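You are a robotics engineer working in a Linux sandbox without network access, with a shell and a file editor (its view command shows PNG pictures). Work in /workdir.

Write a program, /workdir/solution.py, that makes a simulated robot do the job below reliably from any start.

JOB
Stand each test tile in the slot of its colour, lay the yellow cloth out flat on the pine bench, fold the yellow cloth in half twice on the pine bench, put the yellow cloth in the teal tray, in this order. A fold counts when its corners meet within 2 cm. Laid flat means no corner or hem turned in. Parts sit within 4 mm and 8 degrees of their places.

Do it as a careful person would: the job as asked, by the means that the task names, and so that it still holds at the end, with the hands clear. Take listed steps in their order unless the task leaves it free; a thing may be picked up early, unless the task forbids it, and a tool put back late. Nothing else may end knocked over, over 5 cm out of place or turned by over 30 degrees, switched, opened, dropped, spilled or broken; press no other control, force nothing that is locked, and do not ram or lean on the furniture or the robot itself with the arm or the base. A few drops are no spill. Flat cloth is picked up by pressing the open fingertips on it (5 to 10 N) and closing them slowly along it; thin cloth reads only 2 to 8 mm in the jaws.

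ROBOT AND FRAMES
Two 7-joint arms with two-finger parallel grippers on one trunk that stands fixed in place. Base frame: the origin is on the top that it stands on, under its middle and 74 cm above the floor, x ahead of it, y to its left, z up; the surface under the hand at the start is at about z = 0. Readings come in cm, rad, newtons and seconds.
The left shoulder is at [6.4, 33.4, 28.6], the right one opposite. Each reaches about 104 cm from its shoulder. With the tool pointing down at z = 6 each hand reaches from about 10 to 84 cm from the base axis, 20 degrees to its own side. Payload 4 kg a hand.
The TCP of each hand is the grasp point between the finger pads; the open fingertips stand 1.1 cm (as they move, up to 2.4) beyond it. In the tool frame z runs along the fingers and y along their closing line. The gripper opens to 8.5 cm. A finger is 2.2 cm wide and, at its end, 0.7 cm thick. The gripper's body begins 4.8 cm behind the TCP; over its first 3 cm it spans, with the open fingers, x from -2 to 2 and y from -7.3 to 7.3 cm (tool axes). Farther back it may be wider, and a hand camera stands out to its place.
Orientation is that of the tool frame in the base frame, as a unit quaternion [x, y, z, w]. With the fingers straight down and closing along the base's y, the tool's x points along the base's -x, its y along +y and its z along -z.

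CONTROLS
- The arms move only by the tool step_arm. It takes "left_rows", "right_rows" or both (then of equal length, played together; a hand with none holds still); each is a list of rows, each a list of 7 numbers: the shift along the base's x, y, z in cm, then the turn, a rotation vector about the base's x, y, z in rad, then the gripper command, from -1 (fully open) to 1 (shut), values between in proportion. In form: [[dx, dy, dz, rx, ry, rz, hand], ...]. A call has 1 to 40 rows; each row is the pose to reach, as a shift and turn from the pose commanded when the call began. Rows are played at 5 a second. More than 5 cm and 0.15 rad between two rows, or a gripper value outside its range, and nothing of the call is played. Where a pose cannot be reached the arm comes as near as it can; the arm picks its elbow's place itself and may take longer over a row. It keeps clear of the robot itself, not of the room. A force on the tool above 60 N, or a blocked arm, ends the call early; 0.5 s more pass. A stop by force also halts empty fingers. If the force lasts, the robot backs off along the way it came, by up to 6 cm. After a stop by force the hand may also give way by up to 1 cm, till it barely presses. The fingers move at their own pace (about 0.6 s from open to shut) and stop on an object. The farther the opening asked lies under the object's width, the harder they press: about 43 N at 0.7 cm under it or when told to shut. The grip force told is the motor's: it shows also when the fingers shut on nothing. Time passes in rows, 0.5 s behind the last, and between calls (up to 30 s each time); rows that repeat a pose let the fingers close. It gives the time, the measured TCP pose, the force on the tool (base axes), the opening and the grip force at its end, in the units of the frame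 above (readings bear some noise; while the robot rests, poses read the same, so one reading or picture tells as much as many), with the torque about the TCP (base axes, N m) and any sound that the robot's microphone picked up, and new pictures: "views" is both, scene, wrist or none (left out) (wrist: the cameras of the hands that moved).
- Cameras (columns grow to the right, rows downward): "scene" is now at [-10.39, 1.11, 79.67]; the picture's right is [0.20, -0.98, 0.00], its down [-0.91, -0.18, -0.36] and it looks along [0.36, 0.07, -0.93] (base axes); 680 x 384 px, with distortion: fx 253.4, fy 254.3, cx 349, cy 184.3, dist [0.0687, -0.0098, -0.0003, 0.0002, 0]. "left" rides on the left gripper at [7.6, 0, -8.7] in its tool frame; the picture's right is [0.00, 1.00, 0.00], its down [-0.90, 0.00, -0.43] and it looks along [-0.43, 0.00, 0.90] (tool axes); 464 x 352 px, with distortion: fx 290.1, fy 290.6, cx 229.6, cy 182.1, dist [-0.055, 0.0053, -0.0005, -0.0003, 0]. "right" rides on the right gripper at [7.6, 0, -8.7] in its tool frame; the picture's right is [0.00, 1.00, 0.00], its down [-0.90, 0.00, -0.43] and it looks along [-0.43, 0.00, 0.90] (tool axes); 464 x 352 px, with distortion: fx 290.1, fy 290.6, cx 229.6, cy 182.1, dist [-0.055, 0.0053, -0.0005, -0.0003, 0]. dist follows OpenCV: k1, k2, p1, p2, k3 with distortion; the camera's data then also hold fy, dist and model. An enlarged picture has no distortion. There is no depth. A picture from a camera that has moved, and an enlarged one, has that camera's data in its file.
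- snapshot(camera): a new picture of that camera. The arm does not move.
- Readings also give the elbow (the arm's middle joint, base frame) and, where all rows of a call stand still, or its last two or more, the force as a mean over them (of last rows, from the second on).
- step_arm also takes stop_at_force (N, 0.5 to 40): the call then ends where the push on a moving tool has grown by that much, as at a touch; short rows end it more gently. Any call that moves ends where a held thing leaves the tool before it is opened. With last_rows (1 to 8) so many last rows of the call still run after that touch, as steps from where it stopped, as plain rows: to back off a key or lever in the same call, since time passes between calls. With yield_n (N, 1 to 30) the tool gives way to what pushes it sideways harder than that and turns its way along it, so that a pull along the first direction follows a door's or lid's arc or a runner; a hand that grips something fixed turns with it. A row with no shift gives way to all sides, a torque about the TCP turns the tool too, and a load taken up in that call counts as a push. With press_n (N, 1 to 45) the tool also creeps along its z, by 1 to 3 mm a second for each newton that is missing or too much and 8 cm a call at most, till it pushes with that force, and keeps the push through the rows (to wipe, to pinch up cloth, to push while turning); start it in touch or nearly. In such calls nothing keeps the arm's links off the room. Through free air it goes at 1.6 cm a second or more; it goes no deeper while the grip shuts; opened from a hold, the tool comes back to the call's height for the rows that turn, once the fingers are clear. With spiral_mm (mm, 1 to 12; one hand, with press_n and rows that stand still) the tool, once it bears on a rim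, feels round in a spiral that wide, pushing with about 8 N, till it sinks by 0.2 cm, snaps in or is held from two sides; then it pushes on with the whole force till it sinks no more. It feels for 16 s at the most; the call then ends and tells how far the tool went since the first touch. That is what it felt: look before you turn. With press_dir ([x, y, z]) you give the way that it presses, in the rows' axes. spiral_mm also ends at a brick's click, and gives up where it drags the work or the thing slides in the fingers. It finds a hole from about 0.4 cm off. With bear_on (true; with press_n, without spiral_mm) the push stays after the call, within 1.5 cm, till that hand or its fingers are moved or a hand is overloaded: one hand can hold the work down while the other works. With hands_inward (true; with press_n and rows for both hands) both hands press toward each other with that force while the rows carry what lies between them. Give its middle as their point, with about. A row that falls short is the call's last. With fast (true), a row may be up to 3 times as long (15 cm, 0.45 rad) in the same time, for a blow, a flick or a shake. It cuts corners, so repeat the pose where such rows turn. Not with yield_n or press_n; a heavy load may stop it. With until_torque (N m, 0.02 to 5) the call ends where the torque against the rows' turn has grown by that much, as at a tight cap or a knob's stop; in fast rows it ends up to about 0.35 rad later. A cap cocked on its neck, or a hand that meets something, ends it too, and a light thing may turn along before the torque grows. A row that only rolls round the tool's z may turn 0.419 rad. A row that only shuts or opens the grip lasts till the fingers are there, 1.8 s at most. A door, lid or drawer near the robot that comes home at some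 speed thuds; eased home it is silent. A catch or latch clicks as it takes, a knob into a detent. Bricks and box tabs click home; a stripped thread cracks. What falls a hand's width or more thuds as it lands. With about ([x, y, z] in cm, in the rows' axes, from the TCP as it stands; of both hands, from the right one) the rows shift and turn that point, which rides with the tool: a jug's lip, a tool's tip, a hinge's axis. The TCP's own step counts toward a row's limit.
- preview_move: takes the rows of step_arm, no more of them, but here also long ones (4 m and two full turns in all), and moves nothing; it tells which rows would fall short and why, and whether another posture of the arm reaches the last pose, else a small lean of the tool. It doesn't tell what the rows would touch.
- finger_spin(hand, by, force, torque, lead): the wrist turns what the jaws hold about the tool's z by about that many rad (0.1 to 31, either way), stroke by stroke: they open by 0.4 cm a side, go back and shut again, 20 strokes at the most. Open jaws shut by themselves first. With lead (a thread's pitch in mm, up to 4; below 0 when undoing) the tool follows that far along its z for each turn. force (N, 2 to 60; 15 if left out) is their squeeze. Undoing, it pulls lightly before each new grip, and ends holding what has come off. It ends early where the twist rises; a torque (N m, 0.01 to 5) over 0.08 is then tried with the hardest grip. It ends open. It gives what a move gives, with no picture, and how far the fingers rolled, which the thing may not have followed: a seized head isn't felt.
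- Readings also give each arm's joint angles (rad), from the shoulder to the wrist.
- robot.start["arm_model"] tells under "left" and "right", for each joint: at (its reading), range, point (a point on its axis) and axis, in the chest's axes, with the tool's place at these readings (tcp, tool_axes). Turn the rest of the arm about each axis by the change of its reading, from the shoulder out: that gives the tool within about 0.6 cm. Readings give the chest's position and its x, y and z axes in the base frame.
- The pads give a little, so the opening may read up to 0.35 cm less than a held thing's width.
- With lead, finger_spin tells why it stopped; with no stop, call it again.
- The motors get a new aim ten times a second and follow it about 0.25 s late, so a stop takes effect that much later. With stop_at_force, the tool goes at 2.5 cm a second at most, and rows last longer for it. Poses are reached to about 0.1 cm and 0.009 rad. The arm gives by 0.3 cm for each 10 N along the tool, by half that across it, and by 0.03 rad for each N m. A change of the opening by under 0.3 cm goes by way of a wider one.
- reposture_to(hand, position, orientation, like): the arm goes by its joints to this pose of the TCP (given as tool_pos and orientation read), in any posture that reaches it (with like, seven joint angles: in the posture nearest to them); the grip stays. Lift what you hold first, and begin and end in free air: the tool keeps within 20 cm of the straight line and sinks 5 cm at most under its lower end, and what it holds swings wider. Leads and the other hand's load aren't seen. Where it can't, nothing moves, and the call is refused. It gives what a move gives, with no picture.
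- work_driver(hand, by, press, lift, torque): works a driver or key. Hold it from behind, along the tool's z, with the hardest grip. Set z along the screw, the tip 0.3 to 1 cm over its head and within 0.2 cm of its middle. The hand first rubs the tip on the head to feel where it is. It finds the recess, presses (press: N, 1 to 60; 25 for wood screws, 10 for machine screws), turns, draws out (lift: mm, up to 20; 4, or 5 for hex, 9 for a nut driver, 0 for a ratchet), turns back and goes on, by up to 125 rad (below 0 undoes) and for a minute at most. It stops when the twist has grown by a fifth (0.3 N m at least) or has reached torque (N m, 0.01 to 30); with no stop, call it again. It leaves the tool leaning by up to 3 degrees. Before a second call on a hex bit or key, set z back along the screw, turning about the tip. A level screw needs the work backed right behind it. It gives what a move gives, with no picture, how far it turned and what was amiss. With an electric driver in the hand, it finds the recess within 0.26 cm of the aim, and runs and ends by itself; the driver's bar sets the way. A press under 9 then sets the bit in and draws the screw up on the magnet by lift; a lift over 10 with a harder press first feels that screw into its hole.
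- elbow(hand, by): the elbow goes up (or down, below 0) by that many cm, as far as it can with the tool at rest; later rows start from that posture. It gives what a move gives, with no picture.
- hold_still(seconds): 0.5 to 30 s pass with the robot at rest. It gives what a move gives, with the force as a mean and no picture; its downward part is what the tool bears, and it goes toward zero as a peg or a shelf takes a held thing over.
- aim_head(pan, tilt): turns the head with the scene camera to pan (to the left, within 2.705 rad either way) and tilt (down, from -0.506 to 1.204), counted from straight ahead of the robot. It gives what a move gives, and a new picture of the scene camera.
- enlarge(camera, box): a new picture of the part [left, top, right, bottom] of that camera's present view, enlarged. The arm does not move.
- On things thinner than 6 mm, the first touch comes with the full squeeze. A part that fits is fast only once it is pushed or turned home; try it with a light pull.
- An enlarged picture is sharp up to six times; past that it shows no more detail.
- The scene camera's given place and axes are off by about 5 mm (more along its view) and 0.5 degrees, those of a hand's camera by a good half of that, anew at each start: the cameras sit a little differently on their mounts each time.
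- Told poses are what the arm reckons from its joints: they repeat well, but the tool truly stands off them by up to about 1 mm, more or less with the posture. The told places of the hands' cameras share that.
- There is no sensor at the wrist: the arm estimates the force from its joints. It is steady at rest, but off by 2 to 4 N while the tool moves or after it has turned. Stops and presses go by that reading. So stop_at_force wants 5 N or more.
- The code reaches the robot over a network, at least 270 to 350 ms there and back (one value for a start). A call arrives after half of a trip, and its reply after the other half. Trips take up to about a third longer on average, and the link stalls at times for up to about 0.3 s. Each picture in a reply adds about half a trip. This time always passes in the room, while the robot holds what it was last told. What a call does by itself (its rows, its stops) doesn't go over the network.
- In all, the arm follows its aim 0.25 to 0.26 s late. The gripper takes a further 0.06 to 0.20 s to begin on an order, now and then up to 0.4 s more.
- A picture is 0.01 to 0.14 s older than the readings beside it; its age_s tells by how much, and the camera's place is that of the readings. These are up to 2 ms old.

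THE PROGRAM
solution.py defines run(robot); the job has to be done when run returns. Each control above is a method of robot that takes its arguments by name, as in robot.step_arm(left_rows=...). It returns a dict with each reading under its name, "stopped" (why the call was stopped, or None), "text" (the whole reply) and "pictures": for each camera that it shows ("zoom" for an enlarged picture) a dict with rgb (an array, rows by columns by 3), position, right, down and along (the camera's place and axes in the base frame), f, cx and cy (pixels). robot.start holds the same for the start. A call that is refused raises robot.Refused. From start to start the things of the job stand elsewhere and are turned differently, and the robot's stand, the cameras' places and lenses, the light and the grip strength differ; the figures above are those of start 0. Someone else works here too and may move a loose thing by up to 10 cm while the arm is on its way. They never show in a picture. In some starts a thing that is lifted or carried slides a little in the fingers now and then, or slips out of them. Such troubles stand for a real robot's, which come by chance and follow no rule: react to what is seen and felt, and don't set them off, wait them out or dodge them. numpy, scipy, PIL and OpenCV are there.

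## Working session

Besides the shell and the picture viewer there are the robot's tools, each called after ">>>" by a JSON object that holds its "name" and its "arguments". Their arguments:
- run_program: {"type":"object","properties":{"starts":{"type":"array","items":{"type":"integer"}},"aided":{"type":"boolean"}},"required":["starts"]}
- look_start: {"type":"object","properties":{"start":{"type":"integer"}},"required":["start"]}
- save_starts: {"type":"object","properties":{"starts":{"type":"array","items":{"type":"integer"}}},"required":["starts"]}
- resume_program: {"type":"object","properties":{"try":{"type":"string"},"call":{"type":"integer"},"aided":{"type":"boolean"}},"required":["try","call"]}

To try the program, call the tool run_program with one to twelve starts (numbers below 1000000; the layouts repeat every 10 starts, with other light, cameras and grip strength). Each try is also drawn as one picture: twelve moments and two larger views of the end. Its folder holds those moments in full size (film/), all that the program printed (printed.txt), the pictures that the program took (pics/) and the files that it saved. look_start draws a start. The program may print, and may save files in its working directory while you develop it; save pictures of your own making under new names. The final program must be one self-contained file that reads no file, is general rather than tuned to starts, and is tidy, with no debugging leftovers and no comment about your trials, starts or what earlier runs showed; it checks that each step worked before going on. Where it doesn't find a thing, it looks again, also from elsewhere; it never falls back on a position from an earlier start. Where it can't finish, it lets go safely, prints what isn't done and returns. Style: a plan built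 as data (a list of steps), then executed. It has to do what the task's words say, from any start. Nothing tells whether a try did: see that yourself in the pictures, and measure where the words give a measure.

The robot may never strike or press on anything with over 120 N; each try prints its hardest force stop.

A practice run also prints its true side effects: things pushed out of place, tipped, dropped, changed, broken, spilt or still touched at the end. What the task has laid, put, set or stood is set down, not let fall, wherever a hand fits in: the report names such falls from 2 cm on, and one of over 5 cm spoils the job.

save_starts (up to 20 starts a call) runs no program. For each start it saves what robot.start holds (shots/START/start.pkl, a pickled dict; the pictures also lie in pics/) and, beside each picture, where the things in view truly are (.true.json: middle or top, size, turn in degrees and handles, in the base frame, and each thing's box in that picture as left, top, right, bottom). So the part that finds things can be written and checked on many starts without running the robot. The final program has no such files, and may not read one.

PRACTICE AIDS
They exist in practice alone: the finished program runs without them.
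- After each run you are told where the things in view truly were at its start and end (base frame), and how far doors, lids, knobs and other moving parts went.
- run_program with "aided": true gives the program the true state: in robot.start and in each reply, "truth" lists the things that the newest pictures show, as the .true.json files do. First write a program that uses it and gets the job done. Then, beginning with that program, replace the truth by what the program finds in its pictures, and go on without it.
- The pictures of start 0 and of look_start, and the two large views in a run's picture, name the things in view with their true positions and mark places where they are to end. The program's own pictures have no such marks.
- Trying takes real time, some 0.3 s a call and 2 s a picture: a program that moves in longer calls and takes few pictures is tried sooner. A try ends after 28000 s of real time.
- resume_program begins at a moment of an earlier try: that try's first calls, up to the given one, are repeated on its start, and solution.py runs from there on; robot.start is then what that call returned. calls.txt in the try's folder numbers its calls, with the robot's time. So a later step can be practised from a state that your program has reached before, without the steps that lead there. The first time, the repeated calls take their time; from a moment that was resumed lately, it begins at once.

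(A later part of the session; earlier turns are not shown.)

>>> {"name": "run_program", "arguments": {"starts": [96,97,98,99,100,101,102,103,104,105,106,107], "aided": true}}

```text
start 96: the program ran to its end; ended at 103 s after 44 calls; force stops 0; side effects: none; picture: runs/047_start96/film.png
truly, at the start (base frame, cm): curing rest middle [41.9, -60.8, 2.3], turned 88.0 degrees; green test tile middle [38.6, -73.7, 3.9], turned 88.0 degrees; red test tile middle [49.8, -74.1, 3.9], turned 88.0 degrees; cream test tile middle [33.0, -73.5, 3.9], turned 88.0 degrees; blue test tile middle [44.2, -73.9, 3.9], turned 88.0 degrees; yellow cloth middle [23.9, -14.1, 1.7], its own corners [[25.1, -12.3, 1.4], [36.4, -14.5, 0.9], [19.9, -20.1, 0.1], [12.4, -9.5, 0.1]], 28% lying open; pine bench top [17.0, -24.2, 0.0], turned -90.0 degrees; linen tray top [45.5, -18.0, 0.4], turned 90.0 degrees; curing leaflet middle [13.5, -63.6, 13.3], turned 87.0 degrees; teal tray middle [45.5, -18.0, 1.3], turned 90.0 degrees; blue work shorts middle [40.1, 16.9, 3.4], its own corners (two of the hem, then the upper outer ends) [[44.7, 15.9, 0.1], [43.8, 28.8, 0.1], [33.4, 28.7, 0.6], [30.8, 13.9, 0.2]], the middle of its top edge [38.1, 24.5, 0.1], 18% lying open; curing board middle [41.7, -66.8, 0.5], turned 88.0 degrees
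truly, at the end (base frame, cm): curing rest middle [41.9, -60.8, 2.3], turned 88.0 degrees; green test tile middle [48.8, -61.0, 5.1], turned 88.0 degrees; red test tile middle [44.2, -60.8, 5.1], turned 88.0 degrees; cream test tile middle [39.5, -60.7, 5.1], turned 88.0 degrees; blue test tile middle [35.1, -60.5, 5.1], turned 88.0 degrees; yellow cloth middle [23.9, -14.1, 1.7], its own corners [[25.1, -12.3, 1.4], [36.4, -14.5, 0.9], [19.9, -20.1, 0.1], [12.4, -9.5, 0.1]], 28% lying open; pine bench top [17.0, -24.2, 0.0], turned -90.0 degrees; linen tray top [45.5, -18.0, 0.4], turned 90.0 degrees; blue work shorts middle [40.1, 16.9, 3.4], its own corners (two of the hem, then the upper outer ends) [[44.7, 15.9, 0.1], [43.8, 28.8, 0.1], [33.4, 28.7, 0.6], [30.8, 13.9, 0.2]], the middle of its top edge [38.1, 24.5, 0.1], 18% lying open; curing board middle [41.7, -66.8, 0.5], turned 88.0 degrees; curing leaflet middle [13.5, -63.6, 13.3], turned 87.0 degrees; folded blue shorts middle [33.9, 59.5, 2.4], turned 91.0 degrees; folded blue shorts middle [34.7, 59.8, 0.8], turned 89.0 degrees
The job is done.

start 97: the program ran to its end; ended at 106 s after 44 calls; force stops 0; side effects: none; picture: runs/047_start97/film.png
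truly, at the start (base frame, cm): curing rest middle [39.8, -63.8, 2.3], turned 96.0 degrees; green test tile middle [38.4, -77.0, 3.9], turned 96.0 degrees; red test tile middle [49.5, -75.8, 3.9], turned 96.0 degrees; cream test tile middle [32.8, -77.6, 3.9], turned 96.0 degrees; blue test tile middle [43.9, -76.4, 3.9], turned 96.0 degrees; yellow cloth middle [23.9, -14.1, 1.7], its own corners [[25.1, -12.3, 1.4], [36.3, -14.5, 0.9], [19.9, -20.1, 0.1], [12.4, -9.5, 0.1]], 28% lying open; pine bench top [17.0, -24.2, 0.0], turned -90.0 degrees; linen tray top [46.8, -17.4, 0.4], turned 92.0 degrees; curing leaflet middle [7.5, -63.2, 13.3], turned 80.0 degrees; teal tray middle [46.8, -17.4, 1.3], turned 92.0 degrees; curing board middle [40.4, -69.7, 0.5], turned 96.0 degrees; blue work shorts middle [40.1, 16.9, 3.4], its own corners (two of the hem, then the upper outer ends) [[44.7, 15.9, 0.1], [43.8, 28.8, 0.1], [33.4, 28.7, 0.6], [30.8, 13.9, 0.2]], the middle of its top edge [38.1, 24.5, 0.1], 18% lying open
truly, at the end (base frame, cm): curing rest middle [39.8, -63.8, 2.3], turned 96.0 degrees; green test tile middle [46.8, -62.9, 5.1], turned 96.0 degrees; red test tile middle [42.1, -63.4, 5.1], turned 96.0 degrees; cream test tile middle [37.5, -64.1, 5.1], turned 96.0 degrees; blue test tile middle [32.9, -64.5, 5.1], turned 96.0 degrees; yellow cloth middle [23.9, -14.1, 1.7], its own corners [[25.1, -12.3, 1.4], [36.3, -14.5, 0.9], [19.9, -20.1, 0.1], [12.4, -9.5, 0.1]], 28% lying open; pine bench top [17.0, -24.2, 0.0], turned -90.0 degrees; linen tray top [46.8, -17.4, 0.4], turned 92.0 degrees; blue work shorts middle [40.1, 16.9, 3.4], its own corners (two of the hem, then the upper outer ends) [[44.7, 15.9, 0.1], [43.8, 28.8, 0.1], [33.4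, 28.7, 0.6], [30.8, 13.9, 0.2]], the middle of its top edge [38.1, 24.5, 0.1], 18% lying open; curing board middle [40.4, -69.7, 0.5], turned 96.0 degrees; curing leaflet middle [7.5, -63.2, 13.3], turned 80.0 degrees; folded blue shorts middle [33.9, 59.5, 2.4], turned 91.0 degrees; folded blue shorts middle [34.7, 59.8, 0.8], turned 89.0 degrees
The job is done.

start 98: the program ran to its end; ended at 132 s after 57 calls; force stops 0; side effects: none; picture: runs/047_start98/film.png
truly, at the start (base frame, cm): curing rest middle [38.5, -77.0, 2.3], turned 88.0 degrees; green test tile middle [35.3, -90.0, 3.9], turned 88.0 degrees; red test tile middle [46.5, -90.3, 3.9], turned 88.0 degrees; cream test tile middle [29.7, -89.8, 3.9], turned 88.0 degrees; blue test tile middle [40.9, -90.1, 3.9], turned 88.0 degrees; yellow cloth middle [23.9, -29.1, 1.7], its own corners [[25.1, -27.3, 1.4], [36.5, -29.5, 0.9], [19.9, -35.1, 0.1], [12.4, -24.5, 0.1]], 28% lying open; pine bench top [17.0, -39.2, 0.0], turned -90.0 degrees; linen tray top [45.9, -34.2, 0.4], turned 93.0 degrees; curing leaflet middle [3.4, -68.5, 13.3], turned 105.0 degrees; blue work shorts middle [40.1, 1.9, 3.4], its own corners (two of the hem, then the upper outer ends) [[44.7, 0.9, 0.1], [43.8, 13.8, 0.1], [33.4, 13.7, 0.6], [30.8, -1.1, 0.2]], the middle of its top edge [38.1, 9.5, 0.1], 18% lying open; curing board middle [38.3, -83.0, 0.5], turned 88.0 degrees
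truly, at the end (base frame, cm): curing rest middle [38.6, -76.9, 2.3], turned 88.0 degrees; green test tile middle [45.5, -77.1, 5.1], turned 88.0 degrees; red test tile middle [40.9, -77.0, 5.1], turned 88.0 degrees; cream test tile middle [36.2, -76.4, 5.8], turned 88.0 degrees; blue test tile middle [31.7, -76.8, 5.1], turned 88.0 degrees; yellow cloth middle [23.9, -29.1, 1.7], its own corners [[25.1, -27.3, 1.4], [36.5, -29.5, 0.9], [19.9, -35.1, 0.1], [12.4, -24.5, 0.1]], 28% lying open; pine bench top [17.0, -39.2, 0.0], turned -90.0 degrees; linen tray top [45.9, -34.2, 0.4], turned 93.0 degrees; curing board middle [38.3, -83.1, 0.5], turned 88.0 degrees; blue work shorts middle [40.1, 1.9, 3.4], its own corners (two of the hem, then the upper outer ends) [[44.7, 0.9, 0.1], [43.8, 13.8, 0.1], [33.4, 13.7, 0.6], [30.8, -1.1, 0.2]], the middle of its top edge [38.1, 9.5, 0.1], 18% lying open; folded blue shorts middle [33.9, 44.5, 2.4], turned 91.0 degrees; folded blue shorts middle [34.7, 44.8, 0.8], turned 89.0 degrees; curing leaflet middle [3.4, -68.5, 13.3], turned 105.0 degrees
The job is done.

start 99: the program ran to its end; ended at 103 s after 44 calls; force stops 0; side effects: none; picture: runs/047_start99/film.png
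truly, at the start (base frame, cm): curing rest middle [38.6, -63.2, 2.3], turned 84.0 degrees; green test tile middle [34.4, -75.8, 3.9], turned 84.0 degrees; red test tile middle [45.5, -77.1, 3.9], turned 84.0 degrees; cream test tile middle [28.8, -75.2, 3.9], turned 84.0 degrees; blue test tile middle [39.9, -76.4, 3.9], turned 84.0 degrees; yellow cloth middle [23.9, -14.1, 1.7], its own corners [[25.1, -12.3, 1.4], [36.3, -14.5, 0.9], [19.9, -20.1, 0.1], [12.4, -9.5, 0.1]], 28% lying open; pine bench top [17.0, -24.2, 0.0], turned -90.0 degrees; linen tray top [46.8, -18.6, 0.4], turned 92.0 degrees; curing leaflet middle [1.6, -63.5, 13.3], turned 71.0 degrees; teal tray middle [46.8, -18.6, 1.3], turned 92.0 degrees; blue work shorts middle [40.1, 16.9, 3.4], its own corners (two of the hem, then the upper outer ends) [[44.7, 15.9, 0.1], [43.8, 28.8, 0.1], [33.4, 28.7, 0.6], [30.8, 13.9, 0.2]], the middle of its top edge [38.1, 24.5, 0.1], 18% lying open; curing board middle [37.9, -69.2, 0.5], turned 84.0 degrees
truly, at the end (base frame, cm): curing rest middle [38.6, -63.2, 2.3], turned 84.0 degrees; green test tile middle [45.5, -63.9, 5.1], turned 84.0 degrees; red test tile middle [41.0, -63.6, 5.1], turned 83.0 degrees; cream test tile middle [36.4, -63.0, 5.1], turned 83.0 degrees; blue test tile middle [31.8, -62.4, 5.1], turned 84.0 degrees; yellow cloth middle [23.9, -14.1, 1.7], its own corners [[25.1, -12.3, 1.4], [36.3, -14.5, 0.9], [19.9, -20.1, 0.1], [12.4, -9.5, 0.1]], 28% lying open; pine bench top [17.0, -24.2, 0.0], turned -90.0 degrees; linen tray top [46.8, -18.6, 0.4], turned 92.0 degrees; blue work shorts middle [40.1, 16.9, 3.4], its own corners (two of the hem, then the upper outer ends) [[44.7, 15.9, 0.1], [43.8, 28.8, 0.1], [33.4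, 28.7, 0.6], [30.8, 13.9, 0.2]], the middle of its top edge [38.1, 24.5, 0.1], 18% lying open; curing board middle [37.9, -69.2, 0.5], turned 84.0 degrees; folded blue shorts middle [33.9, 59.5, 2.4], turned 91.0 degrees; folded blue shorts middle [34.7, 59.8, 0.8], turned 89.0 degrees; curing leaflet middle [1.6, -63.5, 13.3], turned 71.0 degrees
The job is done.

start 100: the program ran to its end; ended at 105 s after 44 calls; force stops 0; side effects: none; picture: runs/047_start100/film.png
truly, at the start (base frame, cm): curing rest middle [38.8, -63.7, 2.3], turned 99.0 degrees; green test tile middle [38.0, -77.0, 3.9], turned 99.0 degrees; red test tile middle [49.1, -75.3, 3.9], turned 99.0 degrees; cream test tile middle [32.5, -77.9, 3.9], turned 99.0 degrees; blue test tile middle [43.6, -76.2, 3.9], turned 99.0 degrees; yellow cloth middle [23.9, -14.1, 1.7], its own corners [[25.1, -12.3, 1.4], [36.3, -14.5, 0.9], [19.9, -20.1, 0.1], [12.4, -9.5, 0.1]], 28% lying open; pine bench top [17.0, -24.2, 0.0], turned -90.0 degrees; linen tray top [46.9, -17.4, 0.4], turned 89.0 degrees; curing leaflet middle [3.8, -61.2, 13.3], turned 95.0 degrees; curing board middle [39.7, -69.7, 0.5], turned 99.0 degrees; blue work shorts middle [40.1, 16.9, 3.4], its own corners (two of the hem, then the upper outer ends) [[44.7, 15.9, 0.1], [43.8, 28.8, 0.1], [33.4, 28.7, 0.6], [30.8, 13.9, 0.2]], the middle of its top edge [38.1, 24.5, 0.1], 18% lying open; teal tray middle [46.9, -17.4, 1.3], turned 89.0 degrees
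truly, at the end (base frame, cm): curing rest middle [38.8, -63.7, 2.3], turned 99.0 degrees; green test tile middle [45.6, -62.5, 5.1], turned 99.0 degrees; red test tile middle [41.0, -63.2, 5.1], turned 99.0 degrees; cream test tile middle [36.5, -64.1, 5.1], turned 99.0 degrees; blue test tile middle [32.0, -64.8, 5.1], turned 99.0 degrees; yellow cloth middle [23.9, -14.1, 1.7], its own corners [[25.1, -12.3, 1.4], [36.3, -14.5, 0.9], [19.9, -20.1, 0.1], [12.4, -9.5, 0.1]], 28% lying open; pine bench top [17.0, -24.2, 0.0], turned -90.0 degrees; linen tray top [46.9, -17.4, 0.4], turned 89.0 degrees; blue work shorts middle [40.1, 16.9, 3.4], its own corners (two of the hem, then the upper outer ends) [[44.7, 15.9, 0.1], [43.8, 28.8, 0.1], [33.4, 28.7, 0.6], [30.8, 13.9, 0.2]], the middle of its top edge [38.1, 24.5, 0.1], 18% lying open; curing board middle [39.7, -69.7, 0.5], turned 99.0 degrees; curing leaflet middle [3.8, -61.2, 13.3], turned 95.0 degrees; folded blue shorts middle [33.9, 59.5, 2.4], turned 91.0 degrees; folded blue shorts middle [34.7, 59.8, 0.8], turned 89.0 degrees
The job is done.

start 101: the program ran to its end; ended at 110 s after 44 calls; force stops 0; side effects: none; picture: runs/047_start101/film.png
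truly, at the start (base frame, cm): curing rest middle [37.5, -77.3, 2.3], turned 85.0 degrees; green test tile middle [33.5, -90.0, 3.9], turned 85.0 degrees; red test tile middle [44.6, -91.0, 3.9], turned 85.0 degrees; cream test tile middle [27.9, -89.4, 3.9], turned 85.0 degrees; blue test tile middle [39.1, -90.5, 3.9], turned 85.0 degrees; yellow cloth middle [23.9, -29.1, 1.7], its own corners [[25.1, -27.3, 1.4], [36.3, -29.5, 0.9], [19.9, -35.1, 0.1], [12.4, -24.5, 0.1]], 28% lying open; pine bench top [17.0, -39.2, 0.0], turned -90.0 degrees; linen tray top [46.8, -30.9, 0.4], turned 93.0 degrees; curing leaflet middle [9.1, -81.9, 13.3], turned 91.0 degrees; blue work shorts middle [40.1, 1.9, 3.4], its own corners (two of the hem, then the upper outer ends) [[44.7, 0.9, 0.1], [43.8, 13.8, 0.1], [33.4, 13.7, 0.6], [30.8, -1.1, 0.2]], the middle of its top edge [38.1, 9.5, 0.1], 18% lying open; teal tray middle [46.8, -30.9, 1.3], turned 93.0 degrees; curing board middle [36.9, -83.3, 0.5], turned 85.0 degrees
truly, at the end (base frame, cm): curing rest middle [37.5, -77.3, 2.3], turned 85.0 degrees; green test tile middle [44.3, -78.0, 5.1], turned 85.0 degrees; red test tile middle [39.9, -77.5, 5.1], turned 85.0 degrees; cream test tile middle [35.2, -77.1, 5.1], turned 84.0 degrees; blue test tile middle [30.6, -76.6, 5.1], turned 85.0 degrees; yellow cloth middle [23.9, -29.1, 1.7], its own corners [[25.1, -27.3, 1.4], [36.3, -29.5, 0.9], [19.9, -35.1, 0.1], [12.4, -24.5, 0.1]], 28% lying open; pine bench top [17.0, -39.2, 0.0], turned -90.0 degrees; linen tray top [46.8, -30.9, 0.4], turned 93.0 degrees; curing board middle [36.9, -83.3, 0.5], turned 85.0 degrees; blue work shorts middle [40.1, 1.9, 3.4], its own corners (two of the hem, then the upper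 outer ends) [[44.7, 0.9, 0.1], [43.8, 13.8, 0.1], [33.4, 13.7, 0.6], [30.8, -1.1, 0.2]], the middle of its top edge [38.1, 9.5, 0.1], 18% lying open; curing leaflet middle [9.1, -81.9, 13.3], turned 91.0 degrees; folded blue shorts middle [33.9, 44.5, 2.4], turned 91.0 degrees; folded blue shorts middle [34.7, 44.8, 0.8], turned 89.0 degrees
The job is done.

start 102: the program ran to its end; ended at 108 s after 44 calls; force stops 0; side effects: none; picture: runs/047_start102/film.png
truly, at the start (base frame, cm): curing rest middle [41.4, -61.9, 2.3], turned 82.0 degrees; green test tile middle [36.8, -74.4, 3.9], turned 82.0 degrees; red test tile middle [47.8, -76.0, 3.9], turned 82.0 degrees; cream test tile middle [31.2, -73.6, 3.9], turned 82.0 degrees; blue test tile middle [42.3, -75.2, 3.9], turned 82.0 degrees; yellow cloth middle [23.9, -14.1, 1.7], its own corners [[25.1, -12.3, 1.4], [36.3, -14.5, 0.9], [19.9, -20.1, 0.1], [12.4, -9.5, 0.1]], 28% lying open; pine bench top [17.0, -24.2, 0.0], turned -90.0 degrees; linen tray top [45.5, -18.0, 0.4], turned 90.0 degrees; curing leaflet middle [10.6, -63.7, 13.3], turned 100.0 degrees; curing board middle [40.5, -67.9, 0.5], turned 82.0 degrees; teal tray middle [45.5, -18.0, 1.3], turned 90.0 degrees; blue work shorts middle [40.1, 16.9, 3.4], its own corners (two of the hem, then the upper outer ends) [[44.7, 15.9, 0.1], [43.8, 28.8, 0.1], [33.4, 28.7, 0.6], [30.8, 13.9, 0.2]], the middle of its top edge [38.1, 24.5, 0.1], 18% lying open
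truly, at the end (base frame, cm): curing rest middle [41.4, -61.9, 2.3], turned 82.0 degrees; green test tile middle [48.2, -62.8, 5.1], turned 81.0 degrees; red test tile middle [43.7, -62.2, 5.1], turned 82.0 degrees; cream test tile middle [39.2, -61.6, 5.1], turned 82.0 degrees; blue test tile middle [34.6, -60.9, 5.1], turned 82.0 degrees; yellow cloth middle [23.9, -14.1, 1.7], its own corners [[25.1, -12.3, 1.4], [36.3, -14.5, 0.9], [19.9, -20.1, 0.1], [12.4, -9.5, 0.1]], 28% lying open; pine bench top [17.0, -24.2, 0.0], turned -90.0 degrees; linen tray top [45.5, -18.0, 0.4], turned 90.0 degrees; blue work shorts middle [40.1, 16.9, 3.4], its own corners (two of the hem, then the upper outer ends) [[44.7, 15.9, 0.1], [43.8, 28.8, 0.1], [33.4, 28.7, 0.6], [30.8, 13.9, 0.2]], the middle of its top edge [38.1, 24.5, 0.1], 18% lying open; curing board middle [40.5, -67.9, 0.5], turned 82.0 degrees; curing leaflet middle [10.6, -63.7, 13.3], turned 100.0 degrees; folded blue shorts middle [33.9, 59.5, 2.4], turned 91.0 degrees; folded blue shorts middle [34.7, 59.8, 0.8], turned 89.0 degrees
The job is done.

start 103: the program ran to its end; ended at 103 s after 44 calls; force stops 0; side effects: none; picture: runs/047_start103/film.png
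truly, at the start (base frame, cm): curing rest middle [42.1, -60.9, 2.3], turned 88.0 degrees; green test tile middle [38.8, -73.8, 3.9], turned 88.0 degrees; red test tile middle [50.0, -74.2, 3.9], turned 88.0 degrees; cream test tile middle [33.2, -73.6, 3.9], turned 88.0 degrees; blue test tile middle [44.4, -74.0, 3.9], turned 88.0 degrees; yellow cloth middle [23.9, -14.1, 1.7], its own corners [[25.1, -12.3, 1.4], [36.3, -14.5, 0.9], [19.9, -20.1, 0.1], [12.4, -9.5, 0.1]], 28% lying open; pine bench top [17.0, -24.2, 0.0], turned -90.0 degrees; linen tray top [47.2, -14.5, 0.4], turned 89.0 degrees; curing leaflet middle [8.7, -62.9, 13.3], turned 109.0 degrees; teal tray middle [47.2, -14.5, 1.3], turned 89.0 degrees; blue work shorts middle [40.1, 16.9, 3.4], its own corners (two of the hem, then the upper outer ends) [[44.7, 15.9, 0.1], [43.8, 28.8, 0.1], [33.4, 28.7, 0.6], [30.8, 13.9, 0.2]], the middle of its top edge [38.1, 24.5, 0.1], 18% lying open; curing board middle [41.9, -66.9, 0.5], turned 88.0 degrees
truly, at the end (base frame, cm): curing rest middle [42.1, -60.9, 2.3], turned 88.0 degrees; green test tile middle [49.1, -61.2, 5.1], turned 88.0 degrees; red test tile middle [44.5, -60.9, 5.1], turned 88.0 degrees; cream test tile middle [39.8, -60.9, 5.1], turned 88.0 degrees; blue test tile middle [35.2, -60.6, 5.1], turned 88.0 degrees; yellow cloth middle [23.9, -14.1, 1.7], its own corners [[25.1, -12.3, 1.4], [36.3, -14.5, 0.9], [19.9, -20.1, 0.1], [12.4, -9.5, 0.1]], 28% lying open; pine bench top [17.0, -24.2, 0.0], turned -90.0 degrees; linen tray top [47.2, -14.5, 0.4], turned 89.0 degrees; blue work shorts middle [40.1, 16.9, 3.4], its own corners (two of the hem, then the upper outer ends) [[44.7, 15.9, 0.1], [43.8, 28.8, 0.1], [33.4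, 28.7, 0.6], [30.8, 13.9, 0.2]], the middle of its top edge [38.1, 24.5, 0.1], 18% lying open; curing board middle [41.9, -66.9, 0.5], turned 88.0 degrees; curing leaflet middle [8.7, -62.9, 13.3], turned 109.0 degrees; folded blue shorts middle [33.9, 59.5, 2.4], turned 91.0 degrees; folded blue shorts middle [34.7, 59.8, 0.8], turned 89.0 degrees
The job is done.

start 104: the program ran to its end; ended at 108 s after 44 calls; force stops 0; side effects: none; picture: runs/047_start104/film.png
truly, at the start (base frame, cm): curing rest middle [37.9, -75.8, 2.3], turned 92.0 degrees; green test tile middle [35.6, -88.8, 3.9], turned 92.0 degrees; red test tile middle [46.8, -88.4, 3.9], turned 92.0 degrees; cream test tile middle [30.0, -89.1, 3.9], turned 92.0 degrees; blue test tile middle [41.2, -88.6, 3.9], turned 92.0 degrees; yellow cloth middle [23.9, -29.1, 1.7], its own corners [[25.1, -27.3, 1.4], [36.3, -29.6, 1.0], [19.9, -35.1, 0.1], [12.4, -24.5, 0.1]], 28% lying open; pine bench top [17.0, -39.2, 0.0], turned -90.0 degrees; linen tray top [45.7, -33.0, 0.4], turned 88.0 degrees; curing leaflet middle [5.8, -74.9, 13.3], turned 104.0 degrees; blue work shorts middle [40.1, 1.9, 3.4], its own corners (two of the hem, then the upper outer ends) [[44.7, 0.9, 0.1], [43.8, 13.8, 0.1], [33.4, 13.7, 0.6], [30.8, -1.1, 0.2]], the middle of its top edge [38.1, 9.5, 0.1], 18% lying open; curing board middle [38.1, -81.7, 0.5], turned 92.0 degrees
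truly, at the end (base frame, cm): curing rest middle [37.9, -75.8, 2.3], turned 92.0 degrees; green test tile middle [44.8, -75.5, 5.1], turned 92.0 degrees; red test tile middle [40.1, -75.6, 5.1], turned 92.0 degrees; cream test tile middle [35.6, -75.9, 5.1], turned 92.0 degrees; blue test tile middle [31.0, -75.9, 5.1], turned 92.0 degrees; yellow cloth middle [23.9, -29.1, 1.7], its own corners [[25.1, -27.3, 1.4], [36.3, -29.6, 1.0], [19.9, -35.1, 0.1], [12.4, -24.5, 0.1]], 28% lying open; pine bench top [17.0, -39.2, 0.0], turned -90.0 degrees; linen tray top [45.7, -33.0, 0.4], turned 88.0 degrees; curing board middle [38.1, -81.7, 0.5], turned 92.0 degrees; blue work shorts middle [40.1, 1.9, 3.4], its own corners (two of the hem, then the upper outer ends) [[44.7, 0.9, 0.1], [43.8, 13.8, 0.1], [33.4, 13.7, 0.6], [30.8, -1.1, 0.2]], the middle of its top edge [38.1, 9.5, 0.1], 18% lying open; folded blue shorts middle [33.9, 44.5, 2.4], turned 91.0 degrees; folded blue shorts middle [34.7, 44.8, 0.8], turned 89.0 degrees; curing leaflet middle [5.8, -74.9, 13.3], turned 104.0 degrees
The job is done.

start 105: the program ran to its end; ended at 190 s after 82 calls; force stops 0; side effects: none; picture: runs/047_start105/film.png
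truly, at the start (base frame, cm): curing rest middle [42.7, -63.4, 2.3], turned 60.0 degrees; green test tile middle [33.7, -73.3, 3.9], turned 60.0 degrees; red test tile middle [43.4, -78.9, 3.9], turned 60.0 degrees; cream test tile middle [28.9, -70.4, 3.9], turned 60.0 degrees; blue test tile middle [38.6, -76.1, 3.9], turned 60.0 degrees; yellow cloth middle [23.9, -14.1, 1.7], its own corners [[25.1, -12.3, 1.4], [36.4, -14.5, 0.9], [19.9, -20.1, 0.1], [12.4, -9.5, 0.1]], 28% lying open; pine bench top [17.0, -24.2, 0.0], turned -90.0 degrees; linen tray top [45.5, -18.0, 0.4], turned 90.0 degrees; curing leaflet middle [9.7, -67.9, 13.3], turned 94.0 degrees; teal tray middle [45.5, -18.0, 1.3], turned 90.0 degrees; blue work shorts middle [40.1, 16.9, 3.4], its own corners (two of the hem, then the upper outer ends) [[44.7, 15.9, 0.1], [43.8, 28.8, 0.1], [33.4, 28.7, 0.6], [30.8, 13.9, 0.2]], the middle of its top edge [38.1, 24.5, 0.1], 18% lying open; curing board middle [39.7, -68.6, 0.5], turned 60.0 degrees
truly, at the end (base frame, cm): curing rest middle [42.9, -63.5, 2.3], turned 60.0 degrees; green test tile middle [48.9, -67.0, 5.1], turned 60.0 degrees; red test tile middle [45.0, -64.6, 5.1], turned 60.0 degrees; cream test tile middle [41.0, -62.2, 5.1], turned 60.0 degrees; blue test tile middle [37.0, -59.9, 5.1], turned 60.0 degrees; yellow cloth middle [23.9, -14.1, 1.7], its own corners [[25.1, -12.3, 1.4], [36.4, -14.5, 0.9], [19.9, -20.1, 0.1], [12.4, -9.5, 0.1]], 28% lying open; pine bench top [17.0, -24.2, 0.0], turned -90.0 degrees; linen tray top [45.5, -18.0, 0.4], turned 90.0 degrees; blue work shorts middle [40.1, 16.9, 3.4], its own corners (two of the hem, then the upper outer ends) [[44.7, 15.9, 0.1], [43.8, 28.8, 0.1], [33.4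, 28.7, 0.6], [30.8, 13.9, 0.2]], the middle of its top edge [38.1, 24.5, 0.1], 18% lying open; curing board middle [39.7, -68.6, 0.5], turned 60.0 degrees; curing leaflet middle [9.7, -67.9, 13.3], turned 94.0 degrees; folded blue shorts middle [33.9, 59.5, 2.4], turned 91.0 degrees; folded blue shorts middle [34.7, 59.8, 0.8], turned 89.0 degrees
The job is done.

start 106: the program ran to its end; ended at 104 s after 44 calls; force stops 0; side effects: none; picture: runs/047_start106/film.png
truly, at the start (base frame, cm): curing rest middle [41.9, -60.8, 2.3], turned 88.0 degrees; green test tile middle [38.6, -73.7, 3.9], turned 88.0 degrees; red test tile middle [49.8, -74.1, 3.9], turned 88.0 degrees; cream test tile middle [33.0, -73.5, 3.9], turned 88.0 degrees; blue test tile middle [44.2, -73.9, 3.9], turned 88.0 degrees; yellow cloth middle [23.9, -14.1, 1.7], its own corners [[25.1, -12.3, 1.4], [36.4, -14.5, 0.9], [19.9, -20.1, 0.1], [12.4, -9.5, 0.1]], 28% lying open; pine bench top [17.0, -24.2, 0.0], turned -90.0 degrees; linen tray top [45.5, -18.0, 0.4], turned 90.0 degrees; curing leaflet middle [13.5, -63.6, 13.3], turned 87.0 degrees; teal tray middle [45.5, -18.0, 1.3], turned 90.0 degrees; curing board middle [41.7, -66.8, 0.5], turned 88.0 degrees; blue work shorts middle [40.1, 16.9, 3.4], its own corners (two of the hem, then the upper outer ends) [[44.7, 15.9, 0.1], [43.8, 28.8, 0.1], [33.4, 28.7, 0.6], [30.8, 13.9, 0.2]], the middle of its top edge [38.1, 24.5, 0.1], 18% lying open
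truly, at the end (base frame, cm): curing rest middle [41.9, -60.8, 2.3], turned 88.0 degrees; green test tile middle [48.8, -61.0, 5.1], turned 88.0 degrees; red test tile middle [44.2, -60.7, 5.1], turned 88.0 degrees; cream test tile middle [39.6, -60.8, 5.1], turned 88.0 degrees; blue test tile middle [35.0, -60.5, 5.1], turned 88.0 degrees; yellow cloth middle [23.9, -14.1, 1.7], its own corners [[25.1, -12.3, 1.4], [36.4, -14.5, 0.9], [19.9, -20.1, 0.1], [12.4, -9.5, 0.1]], 28% lying open; pine bench top [17.0, -24.2, 0.0], turned -90.0 degrees; linen tray top [45.5, -18.0, 0.4], turned 90.0 degrees; blue work shorts middle [40.1, 16.9, 3.4], its own corners (two of the hem, then the upper outer ends) [[44.7, 15.9, 0.1], [43.8, 28.8, 0.1], [33.4, 28.7, 0.6], [30.8, 13.9, 0.2]], the middle of its top edge [38.1, 24.5, 0.1], 18% lying open; curing board middle [41.7, -66.8, 0.5], turned 88.0 degrees; curing leaflet middle [13.5, -63.6, 13.3], turned 87.0 degrees; folded blue shorts middle [33.9, 59.5, 2.4], turned 91.0 degrees; folded blue shorts middle [34.7, 59.8, 0.8], turned 89.0 degrees
The job is done.

start 107: the program ran to its end; ended at 105 s after 44 calls; force stops 0; side effects: none; picture: runs/047_start107/film.png
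truly, at the start (base frame, cm): curing rest middle [39.8, -63.8, 2.3], turned 96.0 degrees; green test tile middle [38.4, -77.0, 3.9], turned 96.0 degrees; red test tile middle [49.5, -75.8, 3.9], turned 96.0 degrees; cream test tile middle [32.8, -77.6, 3.9], turned 96.0 degrees; blue test tile middle [43.9, -76.4, 3.9], turned 96.0 degrees; yellow cloth middle [23.9, -14.1, 1.7], its own corners [[25.1, -12.3, 1.4], [36.3, -14.5, 0.9], [19.9, -20.1, 0.1], [12.4, -9.5, 0.1]], 28% lying open; pine bench top [17.0, -24.2, 0.0], turned -90.0 degrees; linen tray top [46.8, -17.4, 0.4], turned 92.0 degrees; curing leaflet middle [7.5, -63.2, 13.3], turned 80.0 degrees; blue work shorts middle [40.1, 16.9, 3.4], its own corners (two of the hem, then the upper outer ends) [[44.7, 15.9, 0.1], [43.8, 28.8, 0.1], [33.4, 28.7, 0.6], [30.8, 13.9, 0.2]], the middle of its top edge [38.1, 24.5, 0.1], 18% lying open; teal tray middle [46.8, -17.4, 1.3], turned 92.0 degrees; curing board middle [40.4, -69.7, 0.5], turned 96.0 degrees
truly, at the end (base frame, cm): curing rest middle [39.8, -63.8, 2.3], turned 96.0 degrees; green test tile middle [46.8, -63.1, 5.1], turned 96.0 degrees; red test tile middle [42.2, -63.5, 5.1], turned 96.0 degrees; cream test tile middle [37.5, -64.1, 5.1], turned 96.0 degrees; blue test tile middle [32.9, -64.4, 5.1], turned 95.0 degrees; yellow cloth middle [23.9, -14.1, 1.7], its own corners [[25.1, -12.3, 1.4], [36.3, -14.5, 0.9], [19.9, -20.1, 0.1], [12.4, -9.5, 0.1]], 28% lying open; pine bench top [17.0, -24.2, 0.0], turned -90.0 degrees; linen tray top [46.8, -17.4, 0.4], turned 92.0 degrees; blue work shorts middle [40.1, 16.9, 3.4], its own corners (two of the hem, then the upper outer ends) [[44.7, 15.9, 0.1], [43.8, 28.8, 0.1], [33.4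, 28.7, 0.6], [30.8, 13.9, 0.2]], the middle of its top edge [38.1, 24.5, 0.1], 18% lying open; curing board middle [40.4, -69.7, 0.5], turned 96.0 degrees; curing leaflet middle [7.5, -63.2, 13.3], turned 80.0 degrees; folded blue shorts middle [33.9, 59.5, 2.4], turned 91.0 degrees; folded blue shorts middle [34.7, 59.8, 0.8], turned 89.0 degrees
The job is done.
```

```bash
cd /workdir; grep -v "preview" runs/047_start98/log.txt | sed -n 14,110p | cut -c1-210
```

```text
   > rest_in (([38.78, -77.04], -1.8, 8), [[38.5, -77.0, 2.3], 88.0]) (0.1s)
   > camera_error [0.227, -0.0234, -0.0813, 0.0003, -0.0017, -0.001] (0.1s)
   > rest_in (([38.51, -77.07], -1.8, 8), [[38.5, -77.0, 2.3], 88.0]) (0.0s)
      moved folded blue shorts [34.7, 44.8, 0.8] -> [33.9, 44.5, 2.4] 91.0 0
      moved folded blue shorts [33.9, 44.5, 2.4] -> [34.7, 44.8, 0.8] 89.0 0
#5 18.4 survey_tile/look r[38.62, -71.45, 31.21, 1.54, 0.01, 0.3] g8.51 F0 [[25.1, -27.3, 1.4], [36.5, -29.5, 0.9], [19.9, -35.1, 0.1], [12.4, -24.5, 0.1]] 
   > rest_in (([38.54, -77.07], -1.8, 8), [[38.5, -77.0, 2.3], 88.0]) (0.1s)
   > tile_in ('green', ([35.32, -90.24], 88.9, 6.9), [[35.3, -90.0, 3.9], 88.0, 0]) (0.1s)
      moved folded blue shorts [34.7, 44.8, 0.8] -> [33.9, 44.5, 2.4] 91.0 0
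      moved folded blue shorts [33.9, 44.5, 2.4] -> [34.7, 44.8, 0.8] 89.0 0
#6 21.4 place_tile/pick_tile r[35.35, -90.23, 11.89, 1.55, 0.0, 0.0] g8.51 F1  
   > tile_in ('green', ([35.37, -90.07], 88.5, 6.9), [[35.3, -90.0, 3.9], 88.0, 0]) (0.1s)
      moved folded blue shorts [34.7, 44.8, 0.8] -> [33.9, 44.5, 2.4] 91.0 0
      moved folded blue shorts [33.9, 44.5, 2.4] -> [34.7, 44.8, 0.8] 89.0 0
#7 23.5 place_tile/pick_tile r[35.35, -90.09, 7.87, 1.55, -0.0, -0.01] g3.44 F0  
      moved folded blue shorts [34.7, 44.8, 0.8] -> [33.9, 44.5, 2.4] 91.0 0
      moved folded blue shorts [33.9, 44.5, 2.4] -> [34.7, 44.8, 0.8] 89.0 0
#8 25.1 place_tile/pick_tile r[35.41, -90.03, 4.26, 1.55, 0.0, 0.0] g3.44 F-0  
      moved folded blue shorts [34.7, 44.8, 0.8] -> [33.9, 44.5, 2.4] 91.0 0
      moved folded blue shorts [33.9, 44.5, 2.4] -> [34.7, 44.8, 0.8] 89.0 0
#9 26.4 place_tile/pick_tile r[35.42, -90.14, 4.29, 1.55, -0.0, 0.0] g1.60 F0  
      moved green test tile [35.4, -90.0, 3.9] -> [45.4, -77.1, 11.7] 88.0 1
      moved folded blue shorts [34.7, 44.8, 0.8] -> [33.9, 44.5, 2.4] 91.0 0
      moved folded blue shorts [33.9, 44.5, 2.4] -> [34.7, 44.8, 0.8] 89.0 0
#10 30.2 place_tile/seat_tile r[45.4, -77.22, 12.1, 1.54, -0.0, -0.0] g1.60 F-2  
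   > rest_unmoved True (0.0s)
      moved green test tile [45.4, -77.1, 11.7] -> [45.4, -77.3, 7.4] 88.0 1
      moved folded blue shorts [34.7, 44.8, 0.8] -> [33.9, 44.5, 2.4] 91.0 0
      moved folded blue shorts [33.9, 44.5, 2.4] -> [34.7, 44.8, 0.8] 89.0 0
#11 31.9 place_tile/seat_tile r[45.38, -77.34, 7.82, 1.54, -0.0, -0.0] g1.60 F-1  
      moved green test tile [45.4, -77.3, 7.4] -> [45.4, -77.2, 5.1] 88.0 0
      moved folded blue shorts [34.7, 44.8, 0.8] -> [33.9, 44.5, 2.4] 91.0 0
      moved folded blue shorts [33.9, 44.5, 2.4] -> [34.7, 44.8, 0.8] 89.0 0
#12 33.9 seat_tile/lower_tile r[45.45, -77.31, 5.52, 1.54, 0.0, 0.0] g1.60 F2  
      moved folded blue shorts [34.7, 44.8, 0.8] -> [33.9, 44.5, 2.4] 91.0 0
      moved folded blue shorts [33.9, 44.5, 2.4] -> [34.7, 44.8, 0.8] 89.0 0
#13 36.0 seat_tile/let_go r[45.41, -77.29, 9.8, 1.54, 0.0, 0.0] g2.60 F-4  
      moved folded blue shorts [34.7, 44.8, 0.8] -> [33.9, 44.5, 2.4] 91.0 0
      moved folded blue shorts [33.9, 44.5, 2.4] -> [34.7, 44.8, 0.8] 89.0 0
#14 38.4 survey_tile/look r[37.09, -78.3, 25.13, 1.54, 0.01, 0.3] g8.51 F-0 [[25.1, -27.3, 1.4], [36.5, -29.5, 0.9], [19.9, -35.1, 0.1], [12.4, -24.5, 0.1]] 
   > rest_in (([38.57, -77.06], -1.6, 7), [[38.5, -77.0, 2.3], 88.0]) (0.1s)
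   > tile_in ('green', ([45.48, -77.25], 86.8, 8.1), [[45.4, -77.2, 5.1], 88.0, 0]) (0.1s)
   > rest_in (([38.57, -77.06], -1.6, 7), [[38.5, -77.0, 2.3], 88.0]) (0.0s)
   > tile_in ('red', ([46.53, -90.29], 88.3, 6.9), [[46.5, -90.3, 3.9], 88.0, 0]) (0.5s)
      moved folded blue shorts [34.7, 44.8, 0.8] -> [33.9, 44.5, 2.4] 91.0 0
      moved folded blue shorts [33.9, 44.5, 2.4] -> [34.7, 44.8, 0.8] 89.0 0
#15 41.8 place_tile/pick_tile r[46.58, -90.27, 11.93, 1.54, -0.0, 0.0] g8.51 F-2  
   > tile_in ('red', ([46.58, -90.36], 88.2, 6.9), [[46.5, -90.3, 3.9], 88.0, 0]) (0.1s)
      moved folded blue shorts [34.7, 44.8, 0.8] -> [33.9, 44.5, 2.4] 91.0 0
      moved folded blue shorts [33.9, 44.5, 2.4] -> [34.7, 44.8, 0.8] 89.0 0
#16 43.9 place_tile/pick_tile r[46.51, -90.37, 7.91, 1.54, -0.0, -0.01] g3.44 F-0  
      moved folded blue shorts [34.7, 44.8, 0.8] -> [33.9, 44.5, 2.4] 91.0 0
      moved folded blue shorts [33.9, 44.5, 2.4] -> [34.7, 44.8, 0.8] 89.0 0
#17 45.7 place_tile/pick_tile r[46.58, -90.35, 4.29, 1.54, 0.0, 0.0] g3.44 F-1  
      moved red test tile [46.5, -90.3, 3.9] -> [46.6, -90.3, 3.9] 88.0 1
      moved folded blue shorts [34.7, 44.8, 0.8] -> [33.9, 44.5, 2.4] 91.0 0
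      moved folded blue shorts [33.9, 44.5, 2.4] -> [34.7, 44.8, 0.8] 89.0 0
#18 47.0 place_tile/pick_tile r[46.58, -90.35, 4.29, 1.54, 0.0, 0.0] g1.60 F-1  
      moved red test tile [46.6, -90.3, 3.9] -> [40.9, -77.1, 11.1] 88.0 0
      moved folded blue shorts [34.7, 44.8, 0.8] -> [33.9, 44.5, 2.4] 91.0 0
      moved folded blue shorts [33.9, 44.5, 2.4] -> [34.7, 44.8, 0.8] 89.0 0
#19 50.6 place_tile/seat_tile r[40.91, -77.14, 12.09, 1.54, -0.0, -0.0] g1.60 F-2  
   > rest_unmoved True (0.0s)
      moved red test tile [40.9, -77.1, 11.1] -> [40.8, -77.0, 6.8] 88.0 1
      moved folded blue shorts [34.7, 44.8, 0.8] -> [33.9, 44.5, 2.4] 91.0 0
      moved folded blue shorts [33.9, 44.5, 2.4] -> [34.7, 44.8, 0.8] 89.0 0
#20 52.3 place_tile/seat_tile r[40.88, -77.08, 7.78, 1.54, 0.0, 0.0] g1.60 F-2  
      moved red test tile [40.8, -77.0, 6.8] -> [40.8, -77.0, 5.1] 88.0 0
      moved folded blue shorts [34.7, 44.8, 0.8] -> [33.9, 44.5, 2.4] 91.0 0
      moved folded blue shorts [33.9, 44.5, 2.4] -> [34.7, 44.8, 0.8] 89.0 0
#21 54.3 seat_tile/lower_tile r[40.84, -77.05, 6.13, 1.54, 0.0, 0.0] g1.60 F1  STOP stopped in row 5 (right hand): the force on the tool changed by as much as was asked; the commanded pose now lies on the row's
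      POST right [-0.9, 0.8, 0.0, 1.4, -0.0, 1.0, -0.7] [25.0, -57.0, 58.0]
      moved folded blue shorts [34.7, 44.8, 0.8] -> [33.9, 44.5, 2.4] 91.0 0
      moved folded blue shorts [33.9, 44.5, 2.4] -> [34.7, 44.8, 0.8] 89.0 0
#22 56.1 seat_tile/let_go r[40.83, -77.1, 10.01, 1.54, -0.0, 0.0] g2.60 F0  
      moved folded blue shorts [34.7, 44.8, 0.8] -> [33.9, 44.5, 2.4] 91.0 0
      moved folded blue shorts [33.9, 44.5, 2.4] -> [34.7, 44.8, 0.8] 89.0 0
#23 58.7 survey_tile/look r[37.09, -78.19, 25.18, 1.54, 0.01, 0.3] g8.48 F2 [[25.1, -27.3, 1.4], [36.5, -29.5, 0.9], [19.9, -35.1, 0.1], [12.4, -24.5, 0.1]] 
   > rest_in (([38.59, -77.06], -1.6, 6), [[38.5, -77.1, 2.3], 88.0]) (0.0s)
   > tile_in ('red', ([40.94, -77.07], 88.2, 8.1), [[40.8, -77.1, 5.1], 88.0, 0]) (0.1s)
   > rest_in (([38.59, -77.06], -1.6, 6), [[38.5, -77.1, 2.3], 88.0]) (0.0s)
   > tile_in ('cream', ([29.75, -89.79], 88.0, 6.9), [[29.7, -89.8, 3.9], 88.0, 0]) (0.2s)
      moved folded blue shorts [34.7, 44.8, 0.8] -> [33.9, 44.5, 2.4] 91.0 0
      moved folded blue shorts [33.9, 44.5, 2.4] -> [34.7, 44.8, 0.8] 89.0 0
#24 61.6 place_tile/pick_tile r[29.79, -89.82, 11.86, 1.53, 0.0, -0.0] g8.48 F1  
   > tile_in ('cream', ([29.77, -89.85], 88.5, 6.9), [[29.7, -89.8, 3.9], 88.0, 0]) (0.2s)
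      moved folded blue shorts [34.7, 44.8, 0.8] -> [33.9, 44.5, 2.4] 91.0 0
      moved folded blue shorts [33.9, 44.5, 2.4] -> [34.7, 44.8, 0.8] 89.0 0
#25 63.8 place_tile/pick_tile r[29.77, -89.92, 7.84, 1.54, 0.0, 0.01] g3.36 F0  
      moved folded blue shorts [34.7, 44.8, 0.8] -> [33.9, 44.5, 2.4] 91.0 0
      moved folded blue shorts [33.9, 44.5, 2.4] -> [34.7, 44.8, 0.8] 89.0 0
#26 65.4 place_tile/pick_tile r[29.73, -89.78, 4.36, 1.54, 0.0, -0.0] g3.36 F0  
      moved folded blue shorts [34.7, 44.8, 0.8] -> [33.9, 44.5, 2.4] 91.0 0
      moved folded blue shorts [33.9, 44.5, 2.4] -> [34.7, 44.8, 0.8] 89.0 0
#27 66.6 place_tile/pick_tile r[29.77, -89.87, 4.34, 1.55, -0.01, -0.0] g1.60 F2  
      moved cream test tile [29.8, -89.9, 3.9] -> [36.3, -77.0, 11.7] 88.0 0
      moved folded blue shorts [34.7, 44.8, 0.8] -> [33.9, 44.5, 2.4] 91.0 0
```

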